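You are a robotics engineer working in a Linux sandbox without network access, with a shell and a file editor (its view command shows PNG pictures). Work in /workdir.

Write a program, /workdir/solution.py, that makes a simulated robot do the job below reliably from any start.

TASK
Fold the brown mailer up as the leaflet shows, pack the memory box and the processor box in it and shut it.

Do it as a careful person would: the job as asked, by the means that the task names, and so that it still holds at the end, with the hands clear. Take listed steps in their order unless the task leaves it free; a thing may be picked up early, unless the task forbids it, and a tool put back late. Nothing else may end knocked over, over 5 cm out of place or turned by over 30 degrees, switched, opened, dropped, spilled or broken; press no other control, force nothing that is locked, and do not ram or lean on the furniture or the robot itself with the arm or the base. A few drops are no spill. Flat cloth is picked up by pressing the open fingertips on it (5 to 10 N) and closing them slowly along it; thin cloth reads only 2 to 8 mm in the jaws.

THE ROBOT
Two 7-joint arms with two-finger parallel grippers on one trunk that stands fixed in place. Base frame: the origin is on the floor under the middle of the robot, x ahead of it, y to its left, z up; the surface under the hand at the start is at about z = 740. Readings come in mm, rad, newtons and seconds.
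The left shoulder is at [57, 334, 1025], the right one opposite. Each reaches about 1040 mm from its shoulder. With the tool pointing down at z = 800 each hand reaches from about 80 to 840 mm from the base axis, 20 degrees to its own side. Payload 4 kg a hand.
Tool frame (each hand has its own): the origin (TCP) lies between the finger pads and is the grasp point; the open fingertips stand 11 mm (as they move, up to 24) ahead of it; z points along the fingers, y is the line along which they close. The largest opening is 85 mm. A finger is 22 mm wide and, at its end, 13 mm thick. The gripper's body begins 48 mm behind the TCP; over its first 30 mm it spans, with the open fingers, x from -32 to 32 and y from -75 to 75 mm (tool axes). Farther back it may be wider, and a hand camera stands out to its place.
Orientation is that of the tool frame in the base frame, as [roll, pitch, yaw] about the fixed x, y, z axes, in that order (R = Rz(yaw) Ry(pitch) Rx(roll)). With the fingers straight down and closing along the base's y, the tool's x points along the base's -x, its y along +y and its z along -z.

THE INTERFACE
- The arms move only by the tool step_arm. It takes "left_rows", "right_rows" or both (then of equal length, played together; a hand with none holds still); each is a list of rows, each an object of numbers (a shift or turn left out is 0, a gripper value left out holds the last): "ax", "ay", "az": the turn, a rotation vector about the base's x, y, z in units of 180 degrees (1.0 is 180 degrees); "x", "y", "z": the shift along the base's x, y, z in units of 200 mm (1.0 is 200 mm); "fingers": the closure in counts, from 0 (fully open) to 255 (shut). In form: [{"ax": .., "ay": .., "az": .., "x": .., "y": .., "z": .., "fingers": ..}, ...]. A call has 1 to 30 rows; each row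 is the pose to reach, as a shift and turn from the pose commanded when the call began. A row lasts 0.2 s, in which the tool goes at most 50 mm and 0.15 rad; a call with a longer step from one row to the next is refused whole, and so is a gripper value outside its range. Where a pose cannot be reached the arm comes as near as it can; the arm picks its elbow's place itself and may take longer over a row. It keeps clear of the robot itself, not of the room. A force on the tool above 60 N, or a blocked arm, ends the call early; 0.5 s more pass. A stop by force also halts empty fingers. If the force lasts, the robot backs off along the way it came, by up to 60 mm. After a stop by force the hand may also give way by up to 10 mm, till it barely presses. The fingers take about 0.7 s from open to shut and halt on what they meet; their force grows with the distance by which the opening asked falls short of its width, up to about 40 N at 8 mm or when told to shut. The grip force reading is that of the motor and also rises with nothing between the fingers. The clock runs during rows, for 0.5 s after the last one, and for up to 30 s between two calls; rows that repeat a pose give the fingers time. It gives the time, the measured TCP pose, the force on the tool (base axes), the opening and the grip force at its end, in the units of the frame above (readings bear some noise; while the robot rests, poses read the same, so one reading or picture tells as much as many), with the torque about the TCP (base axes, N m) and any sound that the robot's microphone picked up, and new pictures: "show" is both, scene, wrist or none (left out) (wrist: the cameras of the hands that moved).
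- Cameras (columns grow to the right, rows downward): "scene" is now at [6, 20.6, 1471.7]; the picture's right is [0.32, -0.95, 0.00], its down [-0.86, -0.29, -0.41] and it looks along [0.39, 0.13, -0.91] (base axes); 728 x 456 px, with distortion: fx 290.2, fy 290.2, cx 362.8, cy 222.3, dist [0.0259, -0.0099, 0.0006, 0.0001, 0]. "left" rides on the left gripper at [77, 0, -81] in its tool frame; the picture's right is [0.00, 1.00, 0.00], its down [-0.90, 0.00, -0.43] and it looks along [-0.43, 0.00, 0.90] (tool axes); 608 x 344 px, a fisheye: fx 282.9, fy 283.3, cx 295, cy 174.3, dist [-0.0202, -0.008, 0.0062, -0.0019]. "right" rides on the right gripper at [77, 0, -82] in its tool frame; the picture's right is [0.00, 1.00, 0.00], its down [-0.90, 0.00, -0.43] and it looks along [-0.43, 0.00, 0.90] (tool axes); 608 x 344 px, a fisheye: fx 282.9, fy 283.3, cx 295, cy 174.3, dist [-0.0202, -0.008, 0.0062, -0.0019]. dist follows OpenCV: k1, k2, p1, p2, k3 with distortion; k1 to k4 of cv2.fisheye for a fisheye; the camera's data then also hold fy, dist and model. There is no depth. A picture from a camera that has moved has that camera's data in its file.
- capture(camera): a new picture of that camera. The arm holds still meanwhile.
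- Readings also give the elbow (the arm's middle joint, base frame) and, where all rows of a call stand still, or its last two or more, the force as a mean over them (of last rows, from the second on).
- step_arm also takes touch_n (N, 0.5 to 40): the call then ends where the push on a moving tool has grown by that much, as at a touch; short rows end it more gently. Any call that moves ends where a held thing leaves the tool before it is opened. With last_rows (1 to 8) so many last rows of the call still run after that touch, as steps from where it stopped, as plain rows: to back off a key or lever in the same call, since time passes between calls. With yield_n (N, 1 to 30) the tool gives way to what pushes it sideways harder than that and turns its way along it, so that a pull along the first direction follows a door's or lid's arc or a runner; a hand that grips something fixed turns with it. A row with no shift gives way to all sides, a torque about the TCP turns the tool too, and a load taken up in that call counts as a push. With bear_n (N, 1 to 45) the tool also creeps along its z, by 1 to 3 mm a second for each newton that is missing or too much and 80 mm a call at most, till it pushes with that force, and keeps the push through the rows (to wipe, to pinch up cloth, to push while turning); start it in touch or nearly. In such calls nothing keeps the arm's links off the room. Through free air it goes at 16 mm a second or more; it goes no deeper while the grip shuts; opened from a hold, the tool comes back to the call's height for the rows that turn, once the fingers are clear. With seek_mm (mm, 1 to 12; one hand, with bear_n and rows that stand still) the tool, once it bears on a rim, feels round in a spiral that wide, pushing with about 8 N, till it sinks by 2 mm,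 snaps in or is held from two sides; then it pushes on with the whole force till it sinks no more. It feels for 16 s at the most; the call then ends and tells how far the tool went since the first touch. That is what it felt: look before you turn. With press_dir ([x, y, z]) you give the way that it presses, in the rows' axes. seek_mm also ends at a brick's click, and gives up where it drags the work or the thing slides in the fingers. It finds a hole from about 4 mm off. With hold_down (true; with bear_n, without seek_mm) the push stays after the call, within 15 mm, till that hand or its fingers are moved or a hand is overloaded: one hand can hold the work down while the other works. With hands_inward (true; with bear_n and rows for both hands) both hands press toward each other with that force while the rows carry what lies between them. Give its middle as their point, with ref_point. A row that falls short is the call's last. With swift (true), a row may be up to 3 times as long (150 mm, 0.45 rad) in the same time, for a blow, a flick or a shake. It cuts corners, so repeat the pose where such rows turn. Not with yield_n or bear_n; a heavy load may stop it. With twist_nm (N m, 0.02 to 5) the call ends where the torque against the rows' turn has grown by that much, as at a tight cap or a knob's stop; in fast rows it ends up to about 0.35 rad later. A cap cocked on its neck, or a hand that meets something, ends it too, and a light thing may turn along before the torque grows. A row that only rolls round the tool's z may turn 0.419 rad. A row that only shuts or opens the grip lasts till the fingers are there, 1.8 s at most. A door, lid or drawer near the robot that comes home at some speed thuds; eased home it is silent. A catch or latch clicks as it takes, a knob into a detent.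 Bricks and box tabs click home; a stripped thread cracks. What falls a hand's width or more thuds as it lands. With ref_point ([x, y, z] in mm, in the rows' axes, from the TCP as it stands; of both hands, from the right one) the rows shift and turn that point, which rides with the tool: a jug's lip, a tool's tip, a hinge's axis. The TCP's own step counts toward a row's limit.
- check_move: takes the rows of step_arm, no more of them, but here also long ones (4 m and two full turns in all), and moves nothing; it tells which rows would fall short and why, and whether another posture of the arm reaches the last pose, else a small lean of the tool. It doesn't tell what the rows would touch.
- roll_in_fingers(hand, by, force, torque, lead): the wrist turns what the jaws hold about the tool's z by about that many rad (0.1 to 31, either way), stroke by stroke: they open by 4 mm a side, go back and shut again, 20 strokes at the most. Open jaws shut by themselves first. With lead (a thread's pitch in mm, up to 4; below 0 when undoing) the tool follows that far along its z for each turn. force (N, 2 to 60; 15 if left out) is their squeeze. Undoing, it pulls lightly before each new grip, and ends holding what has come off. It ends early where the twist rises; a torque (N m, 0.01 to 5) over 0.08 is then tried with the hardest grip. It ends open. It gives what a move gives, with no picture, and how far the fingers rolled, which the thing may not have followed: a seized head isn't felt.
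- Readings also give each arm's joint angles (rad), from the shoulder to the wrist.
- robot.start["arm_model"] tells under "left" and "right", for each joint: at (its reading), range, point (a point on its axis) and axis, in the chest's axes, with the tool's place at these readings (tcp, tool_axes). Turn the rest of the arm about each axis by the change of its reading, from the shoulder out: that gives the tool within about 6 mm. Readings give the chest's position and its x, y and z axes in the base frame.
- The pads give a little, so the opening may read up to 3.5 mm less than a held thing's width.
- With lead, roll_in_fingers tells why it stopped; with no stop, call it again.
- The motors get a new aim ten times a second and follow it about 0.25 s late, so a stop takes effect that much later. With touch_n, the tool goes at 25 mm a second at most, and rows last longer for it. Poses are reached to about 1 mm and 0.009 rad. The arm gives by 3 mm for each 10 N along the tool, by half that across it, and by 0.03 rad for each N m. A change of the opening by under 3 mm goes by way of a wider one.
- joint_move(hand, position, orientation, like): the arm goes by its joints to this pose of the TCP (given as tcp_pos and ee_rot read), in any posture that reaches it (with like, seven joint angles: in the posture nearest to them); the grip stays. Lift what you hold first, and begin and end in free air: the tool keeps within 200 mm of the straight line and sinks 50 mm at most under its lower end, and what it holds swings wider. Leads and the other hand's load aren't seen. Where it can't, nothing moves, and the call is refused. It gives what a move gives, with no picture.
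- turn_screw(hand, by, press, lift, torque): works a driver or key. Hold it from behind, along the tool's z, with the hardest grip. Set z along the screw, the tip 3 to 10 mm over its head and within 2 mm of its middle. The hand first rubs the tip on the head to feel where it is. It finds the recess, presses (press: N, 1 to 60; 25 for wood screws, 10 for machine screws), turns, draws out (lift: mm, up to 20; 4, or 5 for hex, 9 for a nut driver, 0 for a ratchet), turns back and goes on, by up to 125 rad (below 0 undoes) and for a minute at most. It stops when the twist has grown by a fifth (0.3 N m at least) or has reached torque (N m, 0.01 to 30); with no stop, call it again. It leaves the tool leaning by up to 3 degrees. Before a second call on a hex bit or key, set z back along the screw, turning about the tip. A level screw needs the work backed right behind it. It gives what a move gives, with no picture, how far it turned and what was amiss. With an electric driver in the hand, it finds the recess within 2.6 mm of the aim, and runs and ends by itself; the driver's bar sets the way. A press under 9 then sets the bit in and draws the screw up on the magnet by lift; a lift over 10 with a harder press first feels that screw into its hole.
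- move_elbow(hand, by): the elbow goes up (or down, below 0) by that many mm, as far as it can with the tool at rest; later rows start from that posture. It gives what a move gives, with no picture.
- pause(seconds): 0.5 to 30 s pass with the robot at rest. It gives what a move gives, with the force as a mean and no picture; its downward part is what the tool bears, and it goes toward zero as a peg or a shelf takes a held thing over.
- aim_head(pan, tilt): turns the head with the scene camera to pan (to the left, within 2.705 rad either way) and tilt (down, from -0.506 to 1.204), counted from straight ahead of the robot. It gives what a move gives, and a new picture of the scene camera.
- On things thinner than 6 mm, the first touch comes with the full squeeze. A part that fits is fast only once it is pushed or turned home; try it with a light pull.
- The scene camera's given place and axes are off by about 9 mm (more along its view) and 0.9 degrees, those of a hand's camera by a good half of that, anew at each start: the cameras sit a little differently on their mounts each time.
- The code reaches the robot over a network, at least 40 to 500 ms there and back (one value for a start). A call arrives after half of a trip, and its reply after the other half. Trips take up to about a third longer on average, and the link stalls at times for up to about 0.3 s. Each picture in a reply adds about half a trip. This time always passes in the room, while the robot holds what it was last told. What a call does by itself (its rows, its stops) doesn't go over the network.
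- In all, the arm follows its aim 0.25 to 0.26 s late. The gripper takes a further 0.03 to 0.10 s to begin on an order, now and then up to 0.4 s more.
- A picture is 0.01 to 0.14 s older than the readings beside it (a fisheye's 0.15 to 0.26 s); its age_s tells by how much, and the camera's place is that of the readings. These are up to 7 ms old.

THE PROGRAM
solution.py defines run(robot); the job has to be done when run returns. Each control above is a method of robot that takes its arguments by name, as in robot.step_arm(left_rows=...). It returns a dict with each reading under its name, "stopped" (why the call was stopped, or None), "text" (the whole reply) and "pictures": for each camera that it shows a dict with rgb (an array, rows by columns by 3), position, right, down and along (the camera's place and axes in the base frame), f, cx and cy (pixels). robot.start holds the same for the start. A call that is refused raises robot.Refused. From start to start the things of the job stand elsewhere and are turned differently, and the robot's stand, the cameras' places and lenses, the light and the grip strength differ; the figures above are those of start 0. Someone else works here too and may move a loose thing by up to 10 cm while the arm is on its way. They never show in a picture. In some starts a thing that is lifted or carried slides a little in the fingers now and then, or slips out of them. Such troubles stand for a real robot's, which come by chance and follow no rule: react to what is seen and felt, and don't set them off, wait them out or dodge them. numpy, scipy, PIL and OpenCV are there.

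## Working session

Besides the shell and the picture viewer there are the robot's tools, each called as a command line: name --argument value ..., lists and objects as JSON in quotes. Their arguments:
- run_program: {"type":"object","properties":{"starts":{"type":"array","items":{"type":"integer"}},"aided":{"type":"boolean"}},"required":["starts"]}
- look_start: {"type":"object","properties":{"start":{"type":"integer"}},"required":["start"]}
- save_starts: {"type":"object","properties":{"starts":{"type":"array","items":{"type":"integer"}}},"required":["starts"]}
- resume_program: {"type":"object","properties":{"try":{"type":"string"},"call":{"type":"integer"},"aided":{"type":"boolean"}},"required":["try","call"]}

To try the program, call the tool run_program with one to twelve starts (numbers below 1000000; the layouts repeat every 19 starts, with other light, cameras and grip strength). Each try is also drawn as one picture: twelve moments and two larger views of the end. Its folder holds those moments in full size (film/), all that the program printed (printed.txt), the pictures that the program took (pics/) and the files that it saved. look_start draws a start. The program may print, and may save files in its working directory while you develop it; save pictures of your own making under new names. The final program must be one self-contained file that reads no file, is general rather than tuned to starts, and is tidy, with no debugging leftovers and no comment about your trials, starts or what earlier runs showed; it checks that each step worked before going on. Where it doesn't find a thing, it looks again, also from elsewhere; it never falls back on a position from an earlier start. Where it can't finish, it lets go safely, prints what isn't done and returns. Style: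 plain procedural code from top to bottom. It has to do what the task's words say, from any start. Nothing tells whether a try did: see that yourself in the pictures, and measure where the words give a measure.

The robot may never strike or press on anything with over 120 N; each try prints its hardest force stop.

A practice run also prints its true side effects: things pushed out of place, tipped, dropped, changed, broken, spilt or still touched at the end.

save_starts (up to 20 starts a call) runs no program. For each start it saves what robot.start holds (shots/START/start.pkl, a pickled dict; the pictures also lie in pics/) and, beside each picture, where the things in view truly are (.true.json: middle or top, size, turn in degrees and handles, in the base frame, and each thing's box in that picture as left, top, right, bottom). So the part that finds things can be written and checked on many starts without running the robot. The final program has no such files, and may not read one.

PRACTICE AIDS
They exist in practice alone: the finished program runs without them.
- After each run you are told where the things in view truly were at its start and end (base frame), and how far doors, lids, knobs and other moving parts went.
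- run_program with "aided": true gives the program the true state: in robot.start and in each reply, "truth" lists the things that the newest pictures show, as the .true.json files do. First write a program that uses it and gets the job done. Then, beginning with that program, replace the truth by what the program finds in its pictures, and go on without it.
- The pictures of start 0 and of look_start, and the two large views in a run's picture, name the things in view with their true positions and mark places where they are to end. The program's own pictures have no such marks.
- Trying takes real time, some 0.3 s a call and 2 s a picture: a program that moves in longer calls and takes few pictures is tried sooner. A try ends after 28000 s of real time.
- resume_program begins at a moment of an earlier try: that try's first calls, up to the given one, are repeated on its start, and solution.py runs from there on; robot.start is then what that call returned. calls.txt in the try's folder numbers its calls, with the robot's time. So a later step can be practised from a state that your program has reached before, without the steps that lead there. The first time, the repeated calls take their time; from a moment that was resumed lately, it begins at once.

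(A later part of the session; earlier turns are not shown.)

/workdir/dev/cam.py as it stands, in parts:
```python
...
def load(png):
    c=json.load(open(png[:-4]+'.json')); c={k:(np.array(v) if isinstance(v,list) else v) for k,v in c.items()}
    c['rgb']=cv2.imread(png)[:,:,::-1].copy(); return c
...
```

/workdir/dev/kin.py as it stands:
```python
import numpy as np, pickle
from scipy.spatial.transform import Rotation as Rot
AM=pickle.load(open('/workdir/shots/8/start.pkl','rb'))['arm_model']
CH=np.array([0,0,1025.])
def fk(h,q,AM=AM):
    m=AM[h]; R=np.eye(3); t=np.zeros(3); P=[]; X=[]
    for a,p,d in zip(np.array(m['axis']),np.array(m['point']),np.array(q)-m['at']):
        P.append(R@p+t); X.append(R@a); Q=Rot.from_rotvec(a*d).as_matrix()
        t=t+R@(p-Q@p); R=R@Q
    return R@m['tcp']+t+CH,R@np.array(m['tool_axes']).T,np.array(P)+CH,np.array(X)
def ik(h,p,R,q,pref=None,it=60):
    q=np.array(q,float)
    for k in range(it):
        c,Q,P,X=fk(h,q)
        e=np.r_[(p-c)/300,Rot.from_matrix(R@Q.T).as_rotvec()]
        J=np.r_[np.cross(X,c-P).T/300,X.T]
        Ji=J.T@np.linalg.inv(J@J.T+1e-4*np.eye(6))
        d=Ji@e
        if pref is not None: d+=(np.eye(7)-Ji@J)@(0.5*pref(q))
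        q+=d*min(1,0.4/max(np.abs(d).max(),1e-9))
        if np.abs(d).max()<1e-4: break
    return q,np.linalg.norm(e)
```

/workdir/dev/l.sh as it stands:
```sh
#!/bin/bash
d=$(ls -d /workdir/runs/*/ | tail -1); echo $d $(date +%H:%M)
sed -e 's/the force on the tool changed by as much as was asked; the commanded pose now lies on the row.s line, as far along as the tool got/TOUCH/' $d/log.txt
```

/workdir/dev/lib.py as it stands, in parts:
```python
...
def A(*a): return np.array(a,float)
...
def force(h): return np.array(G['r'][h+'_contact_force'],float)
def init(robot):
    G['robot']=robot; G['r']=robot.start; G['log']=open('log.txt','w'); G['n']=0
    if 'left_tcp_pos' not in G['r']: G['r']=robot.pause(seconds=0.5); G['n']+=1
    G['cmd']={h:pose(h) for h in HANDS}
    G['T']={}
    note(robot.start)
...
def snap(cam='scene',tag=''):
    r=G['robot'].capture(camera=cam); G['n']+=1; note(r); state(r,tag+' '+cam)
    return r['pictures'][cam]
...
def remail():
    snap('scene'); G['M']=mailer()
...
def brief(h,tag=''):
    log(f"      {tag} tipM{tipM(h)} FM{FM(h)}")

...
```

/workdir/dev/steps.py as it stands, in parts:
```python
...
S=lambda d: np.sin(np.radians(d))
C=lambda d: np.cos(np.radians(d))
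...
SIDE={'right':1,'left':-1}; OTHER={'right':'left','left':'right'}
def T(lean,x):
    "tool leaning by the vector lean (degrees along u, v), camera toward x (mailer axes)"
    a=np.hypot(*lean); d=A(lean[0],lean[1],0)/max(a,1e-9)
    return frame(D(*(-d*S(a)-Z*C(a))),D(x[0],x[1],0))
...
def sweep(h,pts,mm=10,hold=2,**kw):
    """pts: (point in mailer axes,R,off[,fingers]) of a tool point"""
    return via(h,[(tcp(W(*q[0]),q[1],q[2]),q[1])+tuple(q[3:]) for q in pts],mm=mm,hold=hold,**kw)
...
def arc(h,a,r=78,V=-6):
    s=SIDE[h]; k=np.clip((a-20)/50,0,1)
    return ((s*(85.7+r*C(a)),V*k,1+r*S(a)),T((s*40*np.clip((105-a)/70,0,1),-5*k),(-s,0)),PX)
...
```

View /workdir/tmp/a.png

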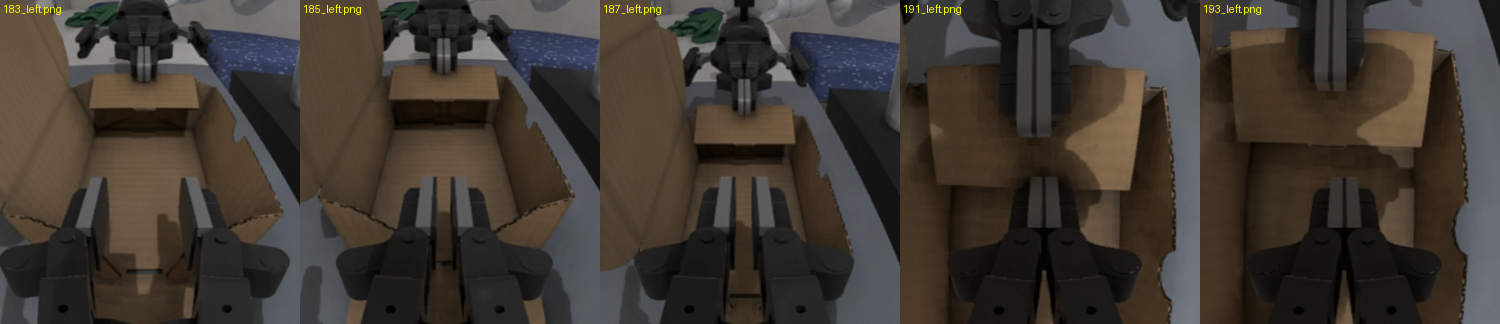

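```bash
cd /workdir; cat dev/lib.py; cat dev/steps.py; cat solution.py
```

```text
import numpy as np, pickle, time
from scipy.spatial.transform import Rotation as Rot
np.set_printoptions(precision=1,suppress=True,linewidth=200)
G={}
HANDS=('left','right')
LOG=None
def log(*a):
    print(*a,file=G['log'],flush=True)
def A(*a): return np.array(a,float)
def unit(v): v=np.array(v,float); return v/np.linalg.norm(v)
def rv(v): return Rot.from_rotvec(v).as_matrix()
def rot(axis,deg): return rv(unit(axis)*np.radians(deg))
def Rx(d): return rot([1,0,0],d)
def Ry(d): return rot([0,1,0],d)
def Rz(d): return rot([0,0,1],d)
def frame(z,x):
    z=unit(z); x=np.array(x,float); x=unit(x-z*(x@z))
    return np.c_[x,np.cross(z,x),z]
DOWN=frame([0,0,-1],[-1,0,0])
def pose(h,r=None):
    r=r or G['r']
    return np.array(r[h+'_tcp_pos'],float), Rot.from_euler('xyz',r[h+'_ee_rot']).as_matrix()
def force(h): return np.array(G['r'][h+'_contact_force'],float)
def init(robot):
    G['robot']=robot; G['r']=robot.start; G['log']=open('log.txt','w'); G['n']=0
    if 'left_tcp_pos' not in G['r']: G['r']=robot.pause(seconds=0.5); G['n']+=1
    G['cmd']={h:pose(h) for h in HANDS}
    G['T']={}
    note(robot.start)
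def note(r):
    for t in r.get('truth') or []: G['T'][t['name']]=t
def extra(r):
    keep=[l for l in r['text'].split('\n') if not l.startswith(('time:','left_','right_','chest','head pan','left joints','right joints','stops so far'))]
    return ' | '.join(keep)
def report(tag,hands):
    r=G['r']; s=f"[{G['n']}] {r['time']:.1f} {tag}"
    for h in hands:
        p,R=pose(h); pc,Rc=G['cmd'][h]
        s+=f" {h[0].upper()} p{p} e{p-pc} a{np.degrees(Rot.from_matrix(R@Rc.T).as_rotvec())} F{force(h)} g{r[h+'_finger_gap']}"
    log(s,extra(r))
    with open('joints.txt','a') as f: print(G['n'],*[x for h in HANDS for x in list(r[h+'_tcp_pos'])+list(r[h+'_ee_rot'])+list(r[h+'_joint angles'])+list(r[h+'_elbow'])],file=f)
FWD=frame([0,0,-1],[1,0,0])
def split(h,R):
    z=R[:,2]; ax=np.cross([0,0,-1],z); s=np.linalg.norm(ax)
    t=ax/s*np.arctan2(s,-z[2]) if s>1e-9 else np.zeros(3)
    x=rv(t).T@R[:,0]; mid=55 if h=='right' else -55
    return t,(np.degrees(np.arctan2(x[1],x[0]))-mid+180)%360-180+mid
def interp(a,b,mm=45,rad=0.14,n=None,h=None):
    d=b[0]-a[0]; w=Rot.from_matrix(b[1]@a[1].T).as_rotvec()
    if h and np.linalg.norm(w)>0.3:
        (t0,y0),(t1,y1)=split(h,a[1]),split(h,b[1])
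        n=n or int(max(np.linalg.norm(d)/mm,np.hypot(np.linalg.norm(t1-t0),np.radians(y1-y0))*1.15/rad))+1
        while True:
            out=[(a[0]+d*k/n,rv(t0+(t1-t0)*k/n)@Rz(y0+(y1-y0)*k/n)@FWD) for k in range(0,n+1)]
            if max(Rot.from_matrix(q[1]@r[1].T).magnitude() for q,r in zip(out,out[1:]))<0.148: return out[1:]
            n+=1
    n=n or int(max(np.linalg.norm(d)/mm,np.linalg.norm(w)/rad))+1
    return [(a[0]+d*k/n,rv(w*k/n)@a[1]) for k in range(1,n+1)]
def play(paths,fingers=None,tag='',**opt):
    """paths: hand -> list of (p,R[,fingers])"""
    n=max(len(v) for v in paths.values())
    paths={h:list(v)+[v[-1]]*(n-len(v)) for h,v in paths.items()}
    i=0
    while i<n:
        m=min(30,n-i)
        for h,v in paths.items():
            for k in range(m):
                if Rot.from_matrix(v[i+k][1]@G['cmd'][h][1].T).magnitude()>2.9: m=k; break
        kw={}
        for h,v in paths.items():
            p0,R0=G['cmd'][h]; rows=[]
            for q in v[i:i+m]:
                d=(q[0]-p0)/200; w=Rot.from_matrix(q[1]@R0.T).as_rotvec()/np.pi
                row=dict(x=d[0],y=d[1],z=d[2],ax=w[0],ay=w[1],az=w[2])
                if len(q)>2 and q[2] is not None: row['fingers']=q[2]
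                elif fingers is not None: row['fingers']=fingers
                rows.append({k:float(x) for k,x in row.items()})
            kw[h+'_rows']=rows
        r=G['robot'].step_arm(**kw,**opt); G['r']=r; G['n']+=1; note(r)
        for h,v in paths.items():
            pts=[G['cmd'][h]]+[q[:2] for q in v[i:i+m]]
            G['cmd'][h]=pts[-1]
            if r['stopped'] and "on the row's line" in r['text']:
                p=pose(h)[0]; best=None
                for a,b in zip(pts,pts[1:]):
                    d=b[0]-a[0]; t=np.clip((p-a[0])@d/max(d@d,1e-9),0,1); q=a[0]+t*d; e=np.linalg.norm(q-p)
                    if best is None or e<best[0]: best=(e,q,rv(t*Rot.from_matrix(b[1]@a[1].T).as_rotvec())@a[1])
                G['cmd'][h]=best[1:]
            elif r['stopped'] or 'bear_n' in opt: G['cmd'][h]=pose(h)
        report(tag,paths)
        for h,v in paths.items():
            if not r['stopped'] and not opt and i+m==n and n>1 and np.linalg.norm(v[-1][0]-v[-2][0])<2 and np.linalg.norm(force(h))<1.8:
                G['cmd'][h]=(G['cmd'][h][0]+0.7*(pose(h)[0]-G['cmd'][h][0]),G['cmd'][h][1])
        if 'out of reach' in r['text'] or 'kept clear' in r['text']:
            if not G.get('lax'): raise RuntimeError('reach: '+extra(r))
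            for h in paths: G['cmd'][h]=pose(h)
        if r['stopped']: break
        i+=m
    return r
def go(h,p,R=None,mm=45,rad=0.14,hold=0,**kw):
    a=G['cmd'][h]; b=(np.array(p,float),a[1] if R is None else R)
    return play({h:interp(a,b,mm,rad,h=h)+[b]*hold},**kw)
def via(h,pts,mm=45,rad=0.14,hold=0,**kw):
    a=G['cmd'][h]; path=[]
    for q in pts:
        b=(np.array(q[0],float),a[1] if q[1] is None else q[1]); f=q[2] if len(q)>2 else None
        path+=[x+(f,) for x in interp(a,b,mm,rad,h=h)]; a=b
    return play({h:path+[path[-1]]*hold},**kw)
def rel(h,d,**kw): return go(h,G['cmd'][h][0]+np.array(d,float),**kw)
def grip(h,f,n=1): return play({h:[G['cmd'][h]]*n},fingers=f,tag='grip')
def pause(s=0.5,hands=HANDS):
    G['r']=G['robot'].pause(seconds=s); G['n']+=1; report('pause',hands)
SHORT={'front wall':'F','back wall':'B','lid':'Lid','tuck flap':'Tk'}
for s in ('left','right'):
    for k,v in {'front ear':'fe','back ear':'be','outer wall':'ow','wall top':'wt','inner wall':'iw','lid wing':'wg'}.items(): SHORT[s+' '+k]=s[0].upper()+v
def snap(cam='scene',tag=''):
    r=G['robot'].capture(camera=cam); G['n']+=1; note(r); state(r,tag+' '+cam)
    return r['pictures'][cam]
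def state(r,tag):
    T={t['name']:t for t in r.get('truth') or []}
    m=T.get('brown mailer')
    log(f"[{G['n']}] SEEN {tag}:",(m['centre'],m['yaw'],m['tilt']) if m else '',' '.join(f"{v}={T['brown mailer '+k]['now']:.0f}" for k,v in SHORT.items() if 'brown mailer '+k in T))
def mailer():
    m=G['T']['brown mailer']; return A(m['centre'][0],m['centre'][1],740),Rz(m['yaw'])
TIP=23.9
def W(u,v,w):
    o,R=G['M']; return o+R@A(u,v,w)
def D(u,v,w): return G['M'][1]@A(u,v,w)
def tcp(tip,R,off=(0,0,TIP)): return np.array(tip,float)-R@np.array(off,float)
def remail():
    snap('scene'); G['M']=mailer()
def FM(h): return G['M'][1].T@force(h)
def tipM(h,off=(0,0,TIP)):
    p,R=pose(h); return G['M'][1].T@(p+R@np.array(off,float)-G['M'][0])
def brief(h,tag=''):
    log(f"      {tag} tipM{tipM(h)} FM{FM(h)}")

def now(k): return G['T']['brown mailer '+k]['now']
def hold(h,u,v,R,N=25):
    go(h,tcp(W(u,v,14),R),R,fingers=255)
    rel(h,[0,0,-20],mm=3,touch_n=3,tag='touch')
    play({h:[G['cmd'][h]]*4},bear_n=N,hold_down=True,press_dir=[0,0,-1],tag='hold')
def unhold(h,up=40):
    rel(h,[0,0,up],mm=12,hold=2); G['cmd'][h]=(pose(h)[0],G['cmd'][h][1])
def edge_lift(h,edge,n,L,top,R,off=11,Fn=8):
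    """edge: (u,v) of the edge; n: inward direction in mailer axes"""
    n=A(n[0],n[1],0); t=np.cross([0,0,1],n); e=A(edge[0],edge[1],0)
    go(h,tcp(W(*(e-n*(off+5)+A(0,0,8))),R),R,fingers=255,hold=1)
    rel(h,[0,0,-14],mm=2,touch_n=2,tag='table')
    rel(h,D(*n*12),mm=1,touch_n=3,tag='edge')
    for k in range(5):
        F=FM(h)
        if abs(-F@n-Fn)<2: break
        rel(h,D(*(t*(F@t)*0.3+n*np.clip((Fn+F@n)*0.3,-2,2))),mm=0.7,hold=3); brief(h,'pre')
    prev=0
    for al in top:
        p0=G['cmd'][h][0]; F=FM(h); Fr=-(F@n)*np.cos(np.radians(prev))+F[2]*np.sin(np.radians(prev))
        c=t*(F@t)*0.3+(n*np.cos(np.radians(prev))-A(0,0,np.sin(np.radians(prev))))*np.clip((Fn-Fr)*0.2,-1,1)
        path=[(p0+D(*(c*(k+1)/8+n*L*(np.cos(np.radians(prev))-np.cos(np.radians(x)))+A(0,0,L*(np.sin(np.radians(x))-np.sin(np.radians(prev)))))),R) for k,x in enumerate(np.linspace(prev,al,9)[1:])]
        play({h:path+[path[-1]]*3}); brief(h,al); prev=al
from lib import *
import kin
S=lambda d: np.sin(np.radians(d))
C=lambda d: np.cos(np.radians(d))
Z=A(0,0,1); CEN=(0,0,TIP); NX=(-11,0,TIP); PX=(11,0,TIP)
SIDE={'right':1,'left':-1}; OTHER={'right':'left','left':'right'}
def T(lean,x):
    "tool leaning by the vector lean (degrees along u, v), camera toward x (mailer axes)"
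    a=np.hypot(*lean); d=A(lean[0],lean[1],0)/max(a,1e-9)
    return frame(D(*(-d*S(a)-Z*C(a))),D(x[0],x[1],0))
def both(**k):
    n=max(len(interp(G['cmd'][h],q,h=h)) for h,q in k.items() if h in HANDS)
    return play({h:interp(G['cmd'][h],q,n=n,h=h) for h,q in k.items() if h in HANDS},fingers=k.get('fingers'))
def sweep(h,pts,mm=10,hold=2,**kw):
    """pts: (point in mailer axes,R,off[,fingers]) of a tool point"""
    return via(h,[(tcp(W(*q[0]),q[1],q[2]),q[1])+tuple(q[3:]) for q in pts],mm=mm,hold=hold,**kw)
def down(h,p,R,off=CEN,top=90,f=255):
    "travel above, then come down gently"
    a=G['cmd'][h]; q=tcp(W(*p),R,off); z=max(top+740+24,q[2]); path=[]
    for b in ([(A(a[0][0],a[0][1],z),a[1])] if a[0][2]<z-5 else [])+[(A(q[0],q[1],z),R),(q+Z*12,R)]:
        path+=interp(a,b,h=h); a=b
    play({h:path+[(q+Z*5,R),(q+Z*1.5,R),(q,R)]},fingers=f,tag='down')
def press(h,p,R,N=30,top=90):
    low=max(abs(R[2,0])*11+abs(R[2,1])*7.5,abs(R[2,0])*11+abs(R[2,1])*13+4*R[2,2])
    down(h,(p[0],p[1],2+low+5),R,top=top)
    play({h:[G['cmd'][h]]*7},bear_n=N,hold_down=True,press_dir=[0,0,-1],tag='hold')
def sync(h): G['cmd'][h]=(pose(h)[0],G['cmd'][h][1])
def release(h,up=45):
    p,R=G['cmd'][h]; play({h:[(p+Z*up*t,R) for t in (.3,.6,.85,.96,1,1)]},tag='release'); sync(h)
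def posture(h,p,R,j3=-0.3):
    s=1 if h=='left' else -1
    w=p-R[:,2]*310-A(60,330*s,1025)
    q=A(-s*np.arctan2(w[1],w[0])+j3*0.8,0.5,j3,1.6,0.2,1.0,0)
    x=kin.fk(h,q)[1]; q[6]=np.arctan2(R[:,0]@x[:,1],R[:,0]@x[:,0])*np.sign(kin.fk(h,q)[3][6]@x[:,2])
    q,e=kin.ik(h,p,R,q,pref=lambda q:A(0,0,j3-q[2],0,0,0,0)*2)
    return (q+np.pi)%(2*np.pi)-np.pi,e
def jm(h,p,R,j3=-0.3):
    q,e=posture(h,np.array(p,float),R,j3)
    r=G['robot'].joint_move(hand=h,position=[float(x) for x in p],orientation=[float(x) for x in Rot.from_matrix(R).as_euler('xyz')],like=[float(x) for x in q])
    G['r']=r; G['n']+=1; G['cmd'][h]=(np.array(p,float),R); report('jm',[h])
def lift(h,edge,n,L,R,pre=6,top=28,ztop=90):
    """raises an edge by friction; returns the felt hinge point and the face"""
    n=A(n[0],n[1],0); e=A(edge[0],edge[1],0); f=PX if R[:,0]@D(*n)>0 else NX
    down(h,e-n*6+Z*4,R,f,top=ztop)
    rel(h,[0,0,-10],mm=2,touch_n=2,tag='table')
    step=11
    for k in range(5):
        rel(h,D(*n*step)+Z*(0.3 if k==0 else 0),mm=3,hold=3,tag='edge'); brief(h)
        F=FM(h); Fn=-F@n-0.7*max(F[2],0)*(-F@n<5)
        if 6.5<Fn<13: break
        step=np.clip((9-Fn)*0.65,-5,5)
    H=G['M'][1].T@(G['cmd'][h][0]+R@A(*f)-G['M'][0])+n*(L-pre)
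    sweep(h,[(H+(L-pre)*(Z*S(a)-n*C(a)),R,f) for a in (1,3,7,12,17,22,top)],hold=0,tag='arc'); brief(h)
    return H,[(H+(L-p)*(Z*S(a)-n*C(a)),R,f) for a,p in ((34,pre),(40,pre),(46,pre),(53,pre+1),(62,pre+3))],f
def carry(h,yaw,c,u=-30):
    R=T((0,0),(1,0))
    down(h,(u,-52,10),R,f=110)
    grip(h,255)
    o,Rm=G['M']; p,R=G['cmd'][h]; y0=np.degrees(np.arctan2(Rm[1,0],Rm[0,0])); dy=(yaw-y0+180)%360-180
    n=int(abs(dy)/6)+6; c=A(c[0],c[1],740)
    path=[(o+(c-o)*t+Rz(dy*t)@(p-o)+A(0,0,0.5),Rz(dy*t)@R) for t in np.linspace(0,1,n+1)[1:]]
    play({h:path+[(path[-1][0]-Z*2,path[-1][1])]*2})
    G['M']=(c,Rz(yaw))
def chain(b,l,t,u=20,extra=0):
    a=b+l; p=A(u,51.1+56*C(b)+(99.6+extra)*C(a),1+56*S(b)+(99.6+extra)*S(a)); z=-A(0,C(t),S(t))
    return (p-z*8,frame(D(*z),D(1,0,0)),CEN)

def back_wall():
    h,o='right','left'; U=-30
    R=T((0,0),(0,-1))
    H,pts,f=lift(h,(U,256.6),(0,-1),50,R); log(H)
    sweep(h,pts+[(H+A(5,0,34),R,f),(H+A(10,-17,30),R,f)],hold=3); brief(h)
    sweep(h,[(H+A(20,30,40),R,f),(H+A(20,35,75),R,f)],mm=20,hold=0); snap('right')
    grip(o,150); rel(o,[0,0,70],mm=25)
    press(o,(-124,-15),T((-32,0),(-1,0)),N=35)
    q=chain(0,0,90,-10); down(h,q[0],q[1],top=70,f=50)
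    grip(h,255); snap('right')
    for seq in ([(b,0,90,-10,min(1.5,b/40)) for b in range(10,101,10)],[(b,0,90,-10,1.5) for b in (110,120,130,140,146,151)],[(b,0,90,-10,1) for b in (135,120,105,90,82)]):
        sweep(h,[chain(*q) for q in seq],mm=20); brief(h); snap('scene')
    grip(h,150); rel(h,[0,0,10]); rel(h,[0,0,70],fingers=100);snap('scene')
def hold_mid(o,u=-20,cam=-1):
    s=-SIDE[o]
    R=T((-s*30,0),(s*cam,0))
    low=11*S(30)
    down(o,(s*u,0,2+low+5),R,f=195,top=100)
    play({o:[G['cmd'][o]]*7},bear_n=30,hold_down=True,press_dir=[0,0,-1],tag='hold')
def ears(h):
    s=SIDE[h]; R=lambda az:T((s*62*C(az),62*S(az)),(-s*C(az),-S(az)))
    down(h,(s*122,-88,15),R(20),top=60)
    for e,w in ((-1,54),(1,55)):
        P=lambda *a:[((s*u,e*(w-d),15),R(20*np.clip((20-d)/45,0,1)*(e<0)),CEN) for u,d in a]
        sweep(h,P((145,30),(145,-30),(122,-32)) if e>0 else P((122,-24)),mm=30,hold=0)
        r=sweep(h,P((122,-13),(118,7),(106,23),(90,31),(76,32),(62,29)),mm=10,hold=2,touch_n=6); brief(h); snap(h)
        if r['stopped']: raise RuntimeError('ear')
        sweep(h,P((90,31),(130,31)),mm=20,hold=0)
    sweep(h,[((s*160,15,70),R(0),CEN)],mm=30,hold=0); snap('scene')
def prelift(h):
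    s=SIDE[h]; R=T((0,0),(-s,0))
    H,pts,f=lift(h,(s*204,0),(-s,0),57,R,ztop=110); log(H)
    sweep(h,pts+[((s*162,0,42),R,f)],hold=1); brief(h); snap(h)
    sweep(h,[((s*190,0,46),R,f),((s*214,0,44),R,f)],mm=15,hold=0); snap(h)
def arc(h,a,r=78,V=-6):
    s=SIDE[h]; k=np.clip((a-20)/50,0,1)
    return ((s*(85.7+r*C(a)),V*k,1+r*S(a)),T((s*40*np.clip((105-a)/70,0,1),-5*k),(-s,0)),PX)
def scoop(h,back=True):
    s=SIDE[h]; R=T((s*40,0),(-s,0))
    sweep(h,[((s*214,0,24),R,PX),((s*212,0,18.5),R,PX)],hold=1)
    sweep(h,[arc(h,a) for a in (13,20,30,40,50)],hold=1); brief(h); snap()
    sweep(h,[arc(h,a) for a in (60,70,80,90,100,111)],hold=1); brief(h); snap()
    if back: sweep(h,[arc(h,a) for a in (95,80,65)]+[arc(h,42,105)],mm=20,hold=0); snap()
def roll(h):
    s=SIDE[h]; V=-6
    P=lambda *a:[((s*u,V,w),T((s*l,-5),(-s,0)),CEN) for u,w,l in a]
    for seq in (P((46,64,0)),P((38,62,0),(38,52,0),(42,40,0)),P((50,30,0),(58,26,0)),P((65,25,0),(70.5,25,0))):
        r=sweep(h,seq,mm=7); brief(h); snap(OTHER[h])
def crease(h,e,U=0,lean=0,cam=(0,-1),top=100):
    "presses the front (e=-1) or back (e=1) wall down inward"
    R=lambda a:T((0,e*a),cam); k0=np.tan(np.radians(lean))
    come=[((U,e*(98+lean*0.4+k*top*k0),38+k*top),R(lean),CEN,255) for k in (1,0.1,0)]
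    pts=[((U,e*v,w),R(lean*k),CEN) for v,w,k in ((62,40,.8),(42,41,.55),(28,32,.3),(24,24,.1),(23,19,0))]
    sweep(h,come,mm=40,hold=0)
    sweep(h,pts,mm=10,hold=2); brief(h); snap()
    sweep(h,pts[-2::-1]+come[:1:-1],mm=15,hold=0)
    sweep(h,come[:1],mm=40,hold=0); snap()
def cnt(gap): return float(np.interp(gap,[0,20,46.7,55.2,65.1,75.1,85.3],[245,195,111,90,60,30,0]))
def fork(h,lean=80,N=38,V=1):
    "lays the open fingers on this side's two ears and draws the walls upright"
    s=SIDE[h]; R=T((s*lean,0),(-s,0)); OP=(-11,0,21)
    down(h,(s*80,V,62),R,OP,top=70,f=cnt(32))
    rel(h,[0,0,-20],mm=2,touch_n=4,tag='touch'); brief(h); snap(h)
    p=G['cmd'][h][0]-Z*3
    play({h:[(p,R)]*2+[(p+D(0,0,-1.1*k),R,cnt(32-2.7*k)) for k in list(range(1,11))+[10]*2]}); brief(h); snap(h)
    play({h:[G['cmd'][h]]*7},bear_n=N,hold_down=True,press_dir=[0,0,-1],tag='hold')
    snap(h)
def lay(h,N=18):
    "folds the inner wall flat and bears on the wall top"
    s=SIDE[h]; Q=lambda a,b=0:T((s*a,b),(-s,0))
    sweep(h,[((s*57,-6,64),Q(0,-5),NX),((s*57,-3,63),Q(40,-2),NX),((s*62,0,62),Q(78),NX)],hold=1); brief(h); snap()
    sweep(h,[((s*73,0,61.5),Q(78),NX)],mm=4,hold=1); brief(h); snap()
    play({h:[G['cmd'][h]]*7},bear_n=N,hold_down=True,press_dir=[0,0,-1],tag='hold'); brief(h); snap()
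def square(h,lean=80,V=1):
    "presses this side's ear tips down, which stands the front and back walls upright"
    s=SIDE[h]; R=T((s*lean,0),(-s,0)); OP=(-11,0,21)
    down(h,(s*80,V,56),R,OP,top=70,f=cnt(32))
    rel(h,[0,0,-20],mm=2,touch_n=4,tag='touch'); brief(h); snap(h)
    p=G['cmd'][h][0]-Z*3
    play({h:[(p,R)]*2+[(p+D(0,0,-1.1*k),R,cnt(32-2.7*k)) for k in list(range(1,11))+[10]*2]}); brief(h); snap(h)
    rel(h,[0,0,50],mm=10,hold=2); snap(h)
def tuck(h,lean=38,V=-5):
    "pushes the far inner wall down and home"
    s=-SIDE[h]; R=T((-s*lean,0),(s,0))
    pt=lambda a,r=36:((s*(81+r*C(a)),V,57+r*S(a)),R,PX)
    sweep(h,[((s*20,V,100),R,PX,255),pt(165,42)],mm=30,hold=0)
    for seq in ([pt(a) for a in (180,195,210,225,240)],[pt(255)],[pt(265)],[pt(270)],[pt(275)],[pt(280)]):
        sweep(h,seq,mm=6); brief(h); snap(h)
        if np.linalg.norm(force(h))>12: break
    sweep(h,[pt(240),pt(200,45)],mm=10); snap(h)
import sys; sys.path.insert(0,'/workdir/dev')
from steps import *
def run(robot):
    init(robot); remail()
    h='right'
    sweep(h,[arc(h,a) for a in (60,70,80,90,100,111)],hold=1); brief(h); snap()
    lay(h)
    rel('left',[0,0,30],mm=8); sync('left')
    rel('left',[0,30,120]); rel('left',[0,170,0])
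    jm('left',W(-210,0,170),T((-60,0),(1,0)),-1.0); remail()
    square('left'); remail()
    tuck('left')
    pause()
```

```bash
cd /workdir; ls runs | tail -5; ls runs/051_start10 runs/051_start10/pics; cat dev/s.sh; cat dev/m.py
```

```text
047_start10
048_start10
049_start10
050_start10
051_start10
runs/051_start10:
calls.txt
film
film.png
joints.txt
log.txt
pics
printed.txt
solution.py

runs/051_start10/pics:
166_scene.json
166_scene.png
167_scene.json
167_scene.png
169_scene.json
169_scene.png
171_scene.json
171_scene.png
173_scene.json
173_scene.png
175_scene.json
175_scene.png
180_scene.json
180_scene.png
183_left.json
183_left.png
185_left.json
185_left.png
187_left.json
187_left.png
188_scene.json
188_scene.png
191_left.json
191_left.png
193_left.json
193_left.png
#!/bin/bash
# s.sh [regex of parts to drop]
bash /workdir/dev/l.sh | grep -E "SEEN|tipM|lick|ound|stopped|Error|reach|runs/" | sed -E -e "s/ (${1:-zzz})=-?[0-9]+//g" -e 's/\.0([,)]|\])/\1/g' | awk '/tipM/{printf "%s",$0; next}{print}' | sed -e 's/SEEN *[a-z]*://' -e 's/  */ /g'
#!/usr/bin/env python3
"""montage: m.py [run] [-c cols] [-s scale] [-crop l,t,r,b] patterns..."""
import sys,glob,os
from PIL import Image, ImageDraw
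a=sys.argv[1:]; cols=2; sc=1; crop=None; run=sorted(glob.glob('/workdir/runs/*/'))[-1]; pats=[]; out='/workdir/tmp/a.png'
while a:
    x=a.pop(0)
    if x=='-c': cols=int(a.pop(0))
    elif x=='-s': sc=float(a.pop(0))
    elif x=='-o': out='/workdir/tmp/'+a.pop(0)+'.png'
    elif x=='-r': run=glob.glob('/workdir/runs/*'+a.pop(0)+'_*/')[0]
    elif x=='-crop': crop=tuple(int(v) for v in a.pop(0).split(','))
    else: pats.append(x)
fs=[]
for p in pats: fs+=sorted(glob.glob(run+'pics/*'+p+'*.png')) if '/' not in p else sorted(glob.glob(run+p+'*.png'))
fs=[f for f in fs if '/000_' not in f]
ims=[]
for f in fs:
    im=Image.open(f).convert('RGB')
    if crop: im=im.crop(crop)
    im=im.resize((int(im.width*sc),int(im.height*sc)),Image.LANCZOS); ImageDraw.Draw(im).text((3,3),os.path.basename(f),fill=(255,255,0)); ims.append(im)
w=max(i.width for i in ims); h=max(i.height for i in ims); cols=min(cols,len(ims))
M=Image.new('RGB',(w*cols,h*((len(ims)+cols-1)//cols)))
for k,i in enumerate(ims): M.paste(i,((k%cols)*w,(k//cols)*h))
M.save(out); print([os.path.basename(f) for f in fs],M.size)
```

View /workdir/start0/pics/000_scene.png

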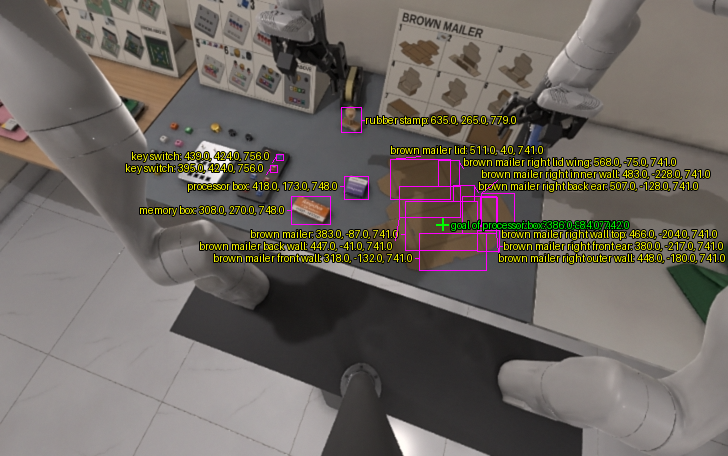

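View /workdir/runs/051_start10/film.png

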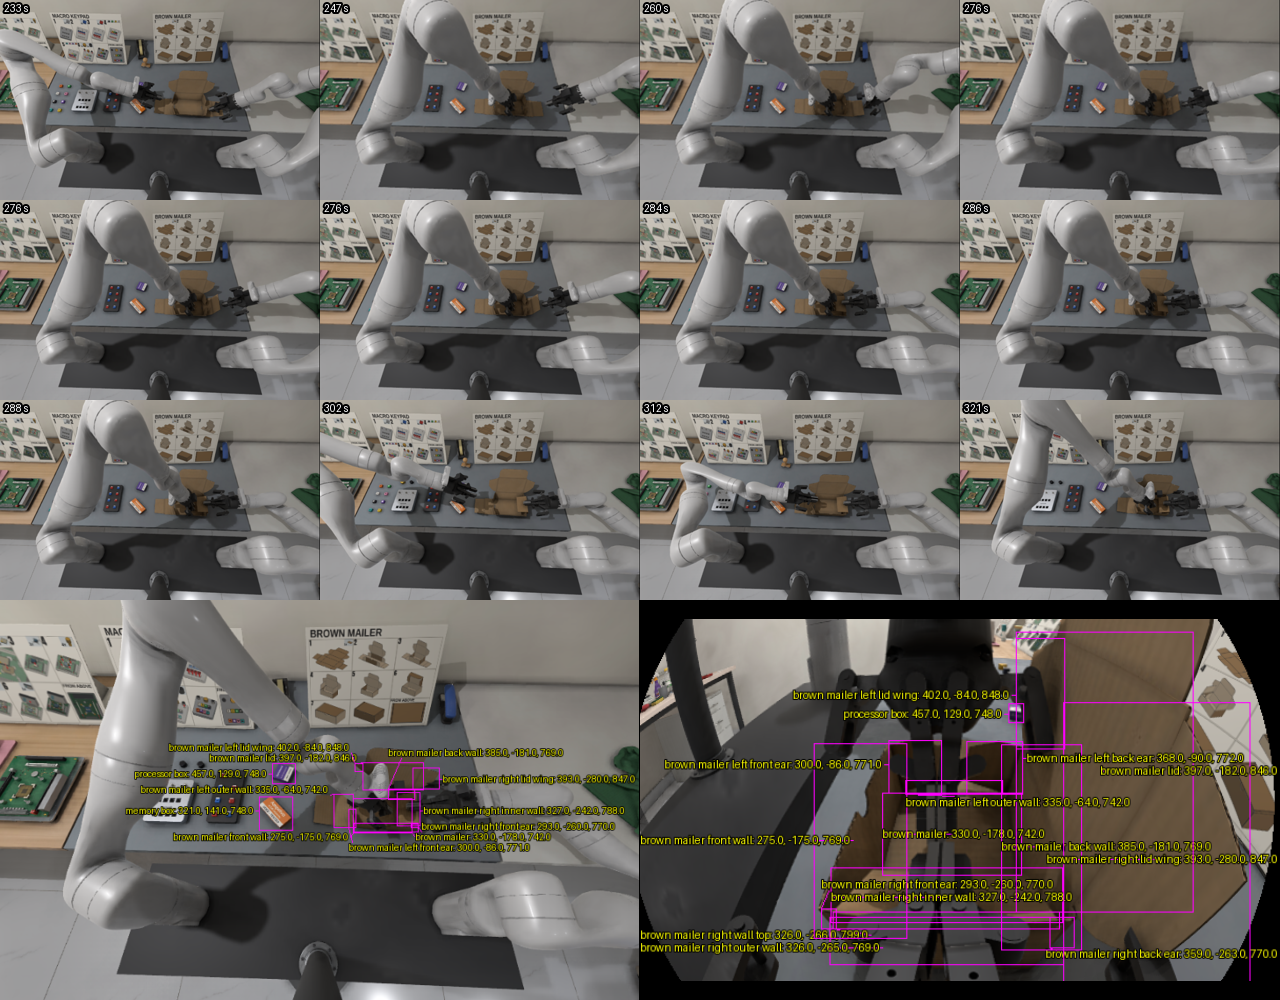

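```bash
cd /workdir; python3 dev/m.py -r 051 -c 2 -s 1.2 '*left*'; cat shots/10/pics/*scene.true.json | python3 -c "
import json,sys
d=json.load(sys.stdin)
print(type(d), d.keys() if hasattr(d,'keys') else '')
for k,v in d.items():
    if isinstance(v,list):
        for t in v: print(t)
    else: print(k,v)
"
```

```text
['183_left.png', '185_left.png', '187_left.png', '191_left.png', '193_left.png'] (1458, 1236)
<class 'dict'> dict_keys(['time_s', 'things'])
time_s 0.0
{'name': 'brown mailer', 'centre': [455.0, -89.0, 741.0], 'size': [171.0, 102.0, 2.0], 'yaw': 176.0, 'tilt': 0, 'foot_top_z': [740.0, 742.0], 'box': [379, 176, 418, 230]}
{'name': 'memory box', 'centre': [321.0, 141.0, 748.0], 'size': [98.0, 44.0, 17.0], 'yaw': -135.0, 'tilt': 0, 'foot_top_z': [740.0, 757.0], 'box': [295, 224, 333, 262]}
{'name': 'brown mailer inside', 'top': [454.0, -93.0, 742.0], 'size': [132.0, 76.0], 'yaw': 176.0}
{'name': 'processor box', 'centre': [457.0, 129.0, 748.0], 'size': [54.0, 54.0, 17.0], 'yaw': -18.0, 'tilt': 0, 'foot_top_z': [740.0, 757.0], 'box': [310, 186, 336, 209]}
{'name': 'key switch', 'centre': [439.0, 274.0, 756.0], 'size': [16.0, 16.0, 19.0], 'yaw': -90.0, 'tilt': 0, 'foot_top_z': [747.0, 765.0], 'box': [266, 197, 273, 204]}
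{'name': 'key switch', 'centre': [439.0, 316.0, 756.0], 'size': [16.0, 16.0, 19.0], 'yaw': -90.0, 'tilt': 0, 'foot_top_z': [747.0, 765.0], 'box': [252, 197, 258, 203]}
{'name': 'small knob', 'centre': [483.0, 402.0, 748.0], 'size': [20.0, 20.0, 16.0], 'yaw': -90.0, 'tilt': 0, 'foot_top_z': [740.0, 756.0], 'box': [224, 184, 233, 192]}
{'name': 'key switch', 'centre': [395.0, 274.0, 756.0], 'size': [16.0, 16.0, 19.0], 'yaw': -90.0, 'tilt': 0, 'foot_top_z': [747.0, 765.0], 'box': [264, 211, 270, 217]}
{'name': 'key switch', 'centre': [395.0, 316.0, 756.0], 'size': [16.0, 16.0, 19.0], 'yaw': -90.0, 'tilt': 0, 'foot_top_z': [747.0, 765.0], 'box': [248, 211, 256, 217]}
{'name': 'rubber stamp', 'centre': [635.0, 115.0, 779.0], 'size': [62.0, 32.0, 78.0], 'yaw': -100.0, 'tilt': 0, 'foot_top_z': [740.0, 818.0], 'handles': [[635.0, 115.0, 801.0]], 'box': [322, 132, 343, 155]}
{'name': 'leaflet', 'centre': [737.0, 460.0, 873.0], 'size': [420.0, 193.0, 265.0], 'yaw': -90.0, 'tilt': 0, 'foot_top_z': [740.0, 1005.0], 'box': [112, 29, 297, 148]}
{'name': 'switch holder', 'centre': [373.0, 295.0, 747.0], 'size': [88.0, 180.0, 15.0], 'yaw': -90.0, 'tilt': 0, 'foot_top_z': [740.0, 755.0], 'box': [235, 193, 280, 255]}
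{'name': 'small knob', 'centre': [483.0, 460.0, 748.0], 'size': [20.0, 20.0, 16.0], 'yaw': -90.0, 'tilt': 0, 'foot_top_z': [740.0, 756.0], 'box': [204, 183, 214, 191]}
{'name': 'brown mailer lid', 'centre': [444.0, -245.0, 741.0], 'moves': 'turns', 'axis': [-1.0, 0.07, 0.0], 'pivot': [448.0, -196.0, 741.0], 'now': -0.0, 'shut_open': [90.0, 0.0], 'box': [437, 182, 476, 233]}
{'name': 'key switch', 'centre': [351.0, 274.0, 756.0], 'size': [16.0, 16.0, 19.0], 'yaw': -90.0, 'tilt': 0, 'foot_top_z': [747.0, 765.0], 'box': [261, 226, 268, 232]}
{'name': 'key switch', 'centre': [351.0, 316.0, 756.0], 'size': [16.0, 16.0, 19.0], 'yaw': -90.0, 'tilt': 0, 'foot_top_z': [747.0, 765.0], 'box': [245, 226, 252, 231]}
```

```bash
cd /workdir; cat >> dev/steps.py <<'EOF'
def face(h,lean,d,V=0,along=0):
    "fingertip end face on the outer wall's top edge, d mm deep"
    s=SIDE[h]; n=A(s*S(lean),0,C(lean)); t=A(-s*C(lean),0,S(lean))
    return (A(s*85.7,V,57)+n*(1-d)+t*along,T((s*lean,0),(-s,0)),CEN)
EOF
cat > solution.py <<'EOF'
import sys; sys.path.insert(0,'/workdir/dev')
from steps import *
def run(robot):
    init(robot); remail()
    h='right'
    sweep(h,[arc(h,a) for a in (60,70,80,90,100,108)],hold=1); brief(h); snap()
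    for q in ((40,-4),(40,2),(40,6),(40,10),(20,10),(0,10),(-12,10),(0,-1)):
        sweep(h,[face(h,*q,along=2)],mm=5); brief(h,q); snap('left')
    s=1;V=-6
    P=lambda *a:[((s*u,V,w),T((s*l,-5),(-s,0)),CEN) for u,w,l in a]
    for seq in (P((70,63,0),(50,58,0)),P((42,50,0),(42,40,0)),P((50,30,0),(58,26,0)),P((65,25,0),(70.5,25,0)),P((70.5,18,0)),P((70.5,13,0)),P((70.5,8,0))):
        r=sweep(h,seq,mm=7); brief(h); snap(OTHER[h])
        if np.linalg.norm(force(h))>25: break
    sweep(h,P((60,30,0),(50,70,0))); snap('left')
EOF
cat runs/044_start10/calls.txt | sed -n 118,130p | cut -c1-150
```

```text
118 264.1 s capture
119 266.4 s step_arm
120 269.6 s step_arm
121 269.7 s capture
122 273.0 s step_arm
123 273.1 s capture
124 275.6 s step_arm
125 275.7 s capture
126 277.0 s step_arm
127 277.1 s capture
128 283.3 s step_arm
129 284.8 s step_arm
```

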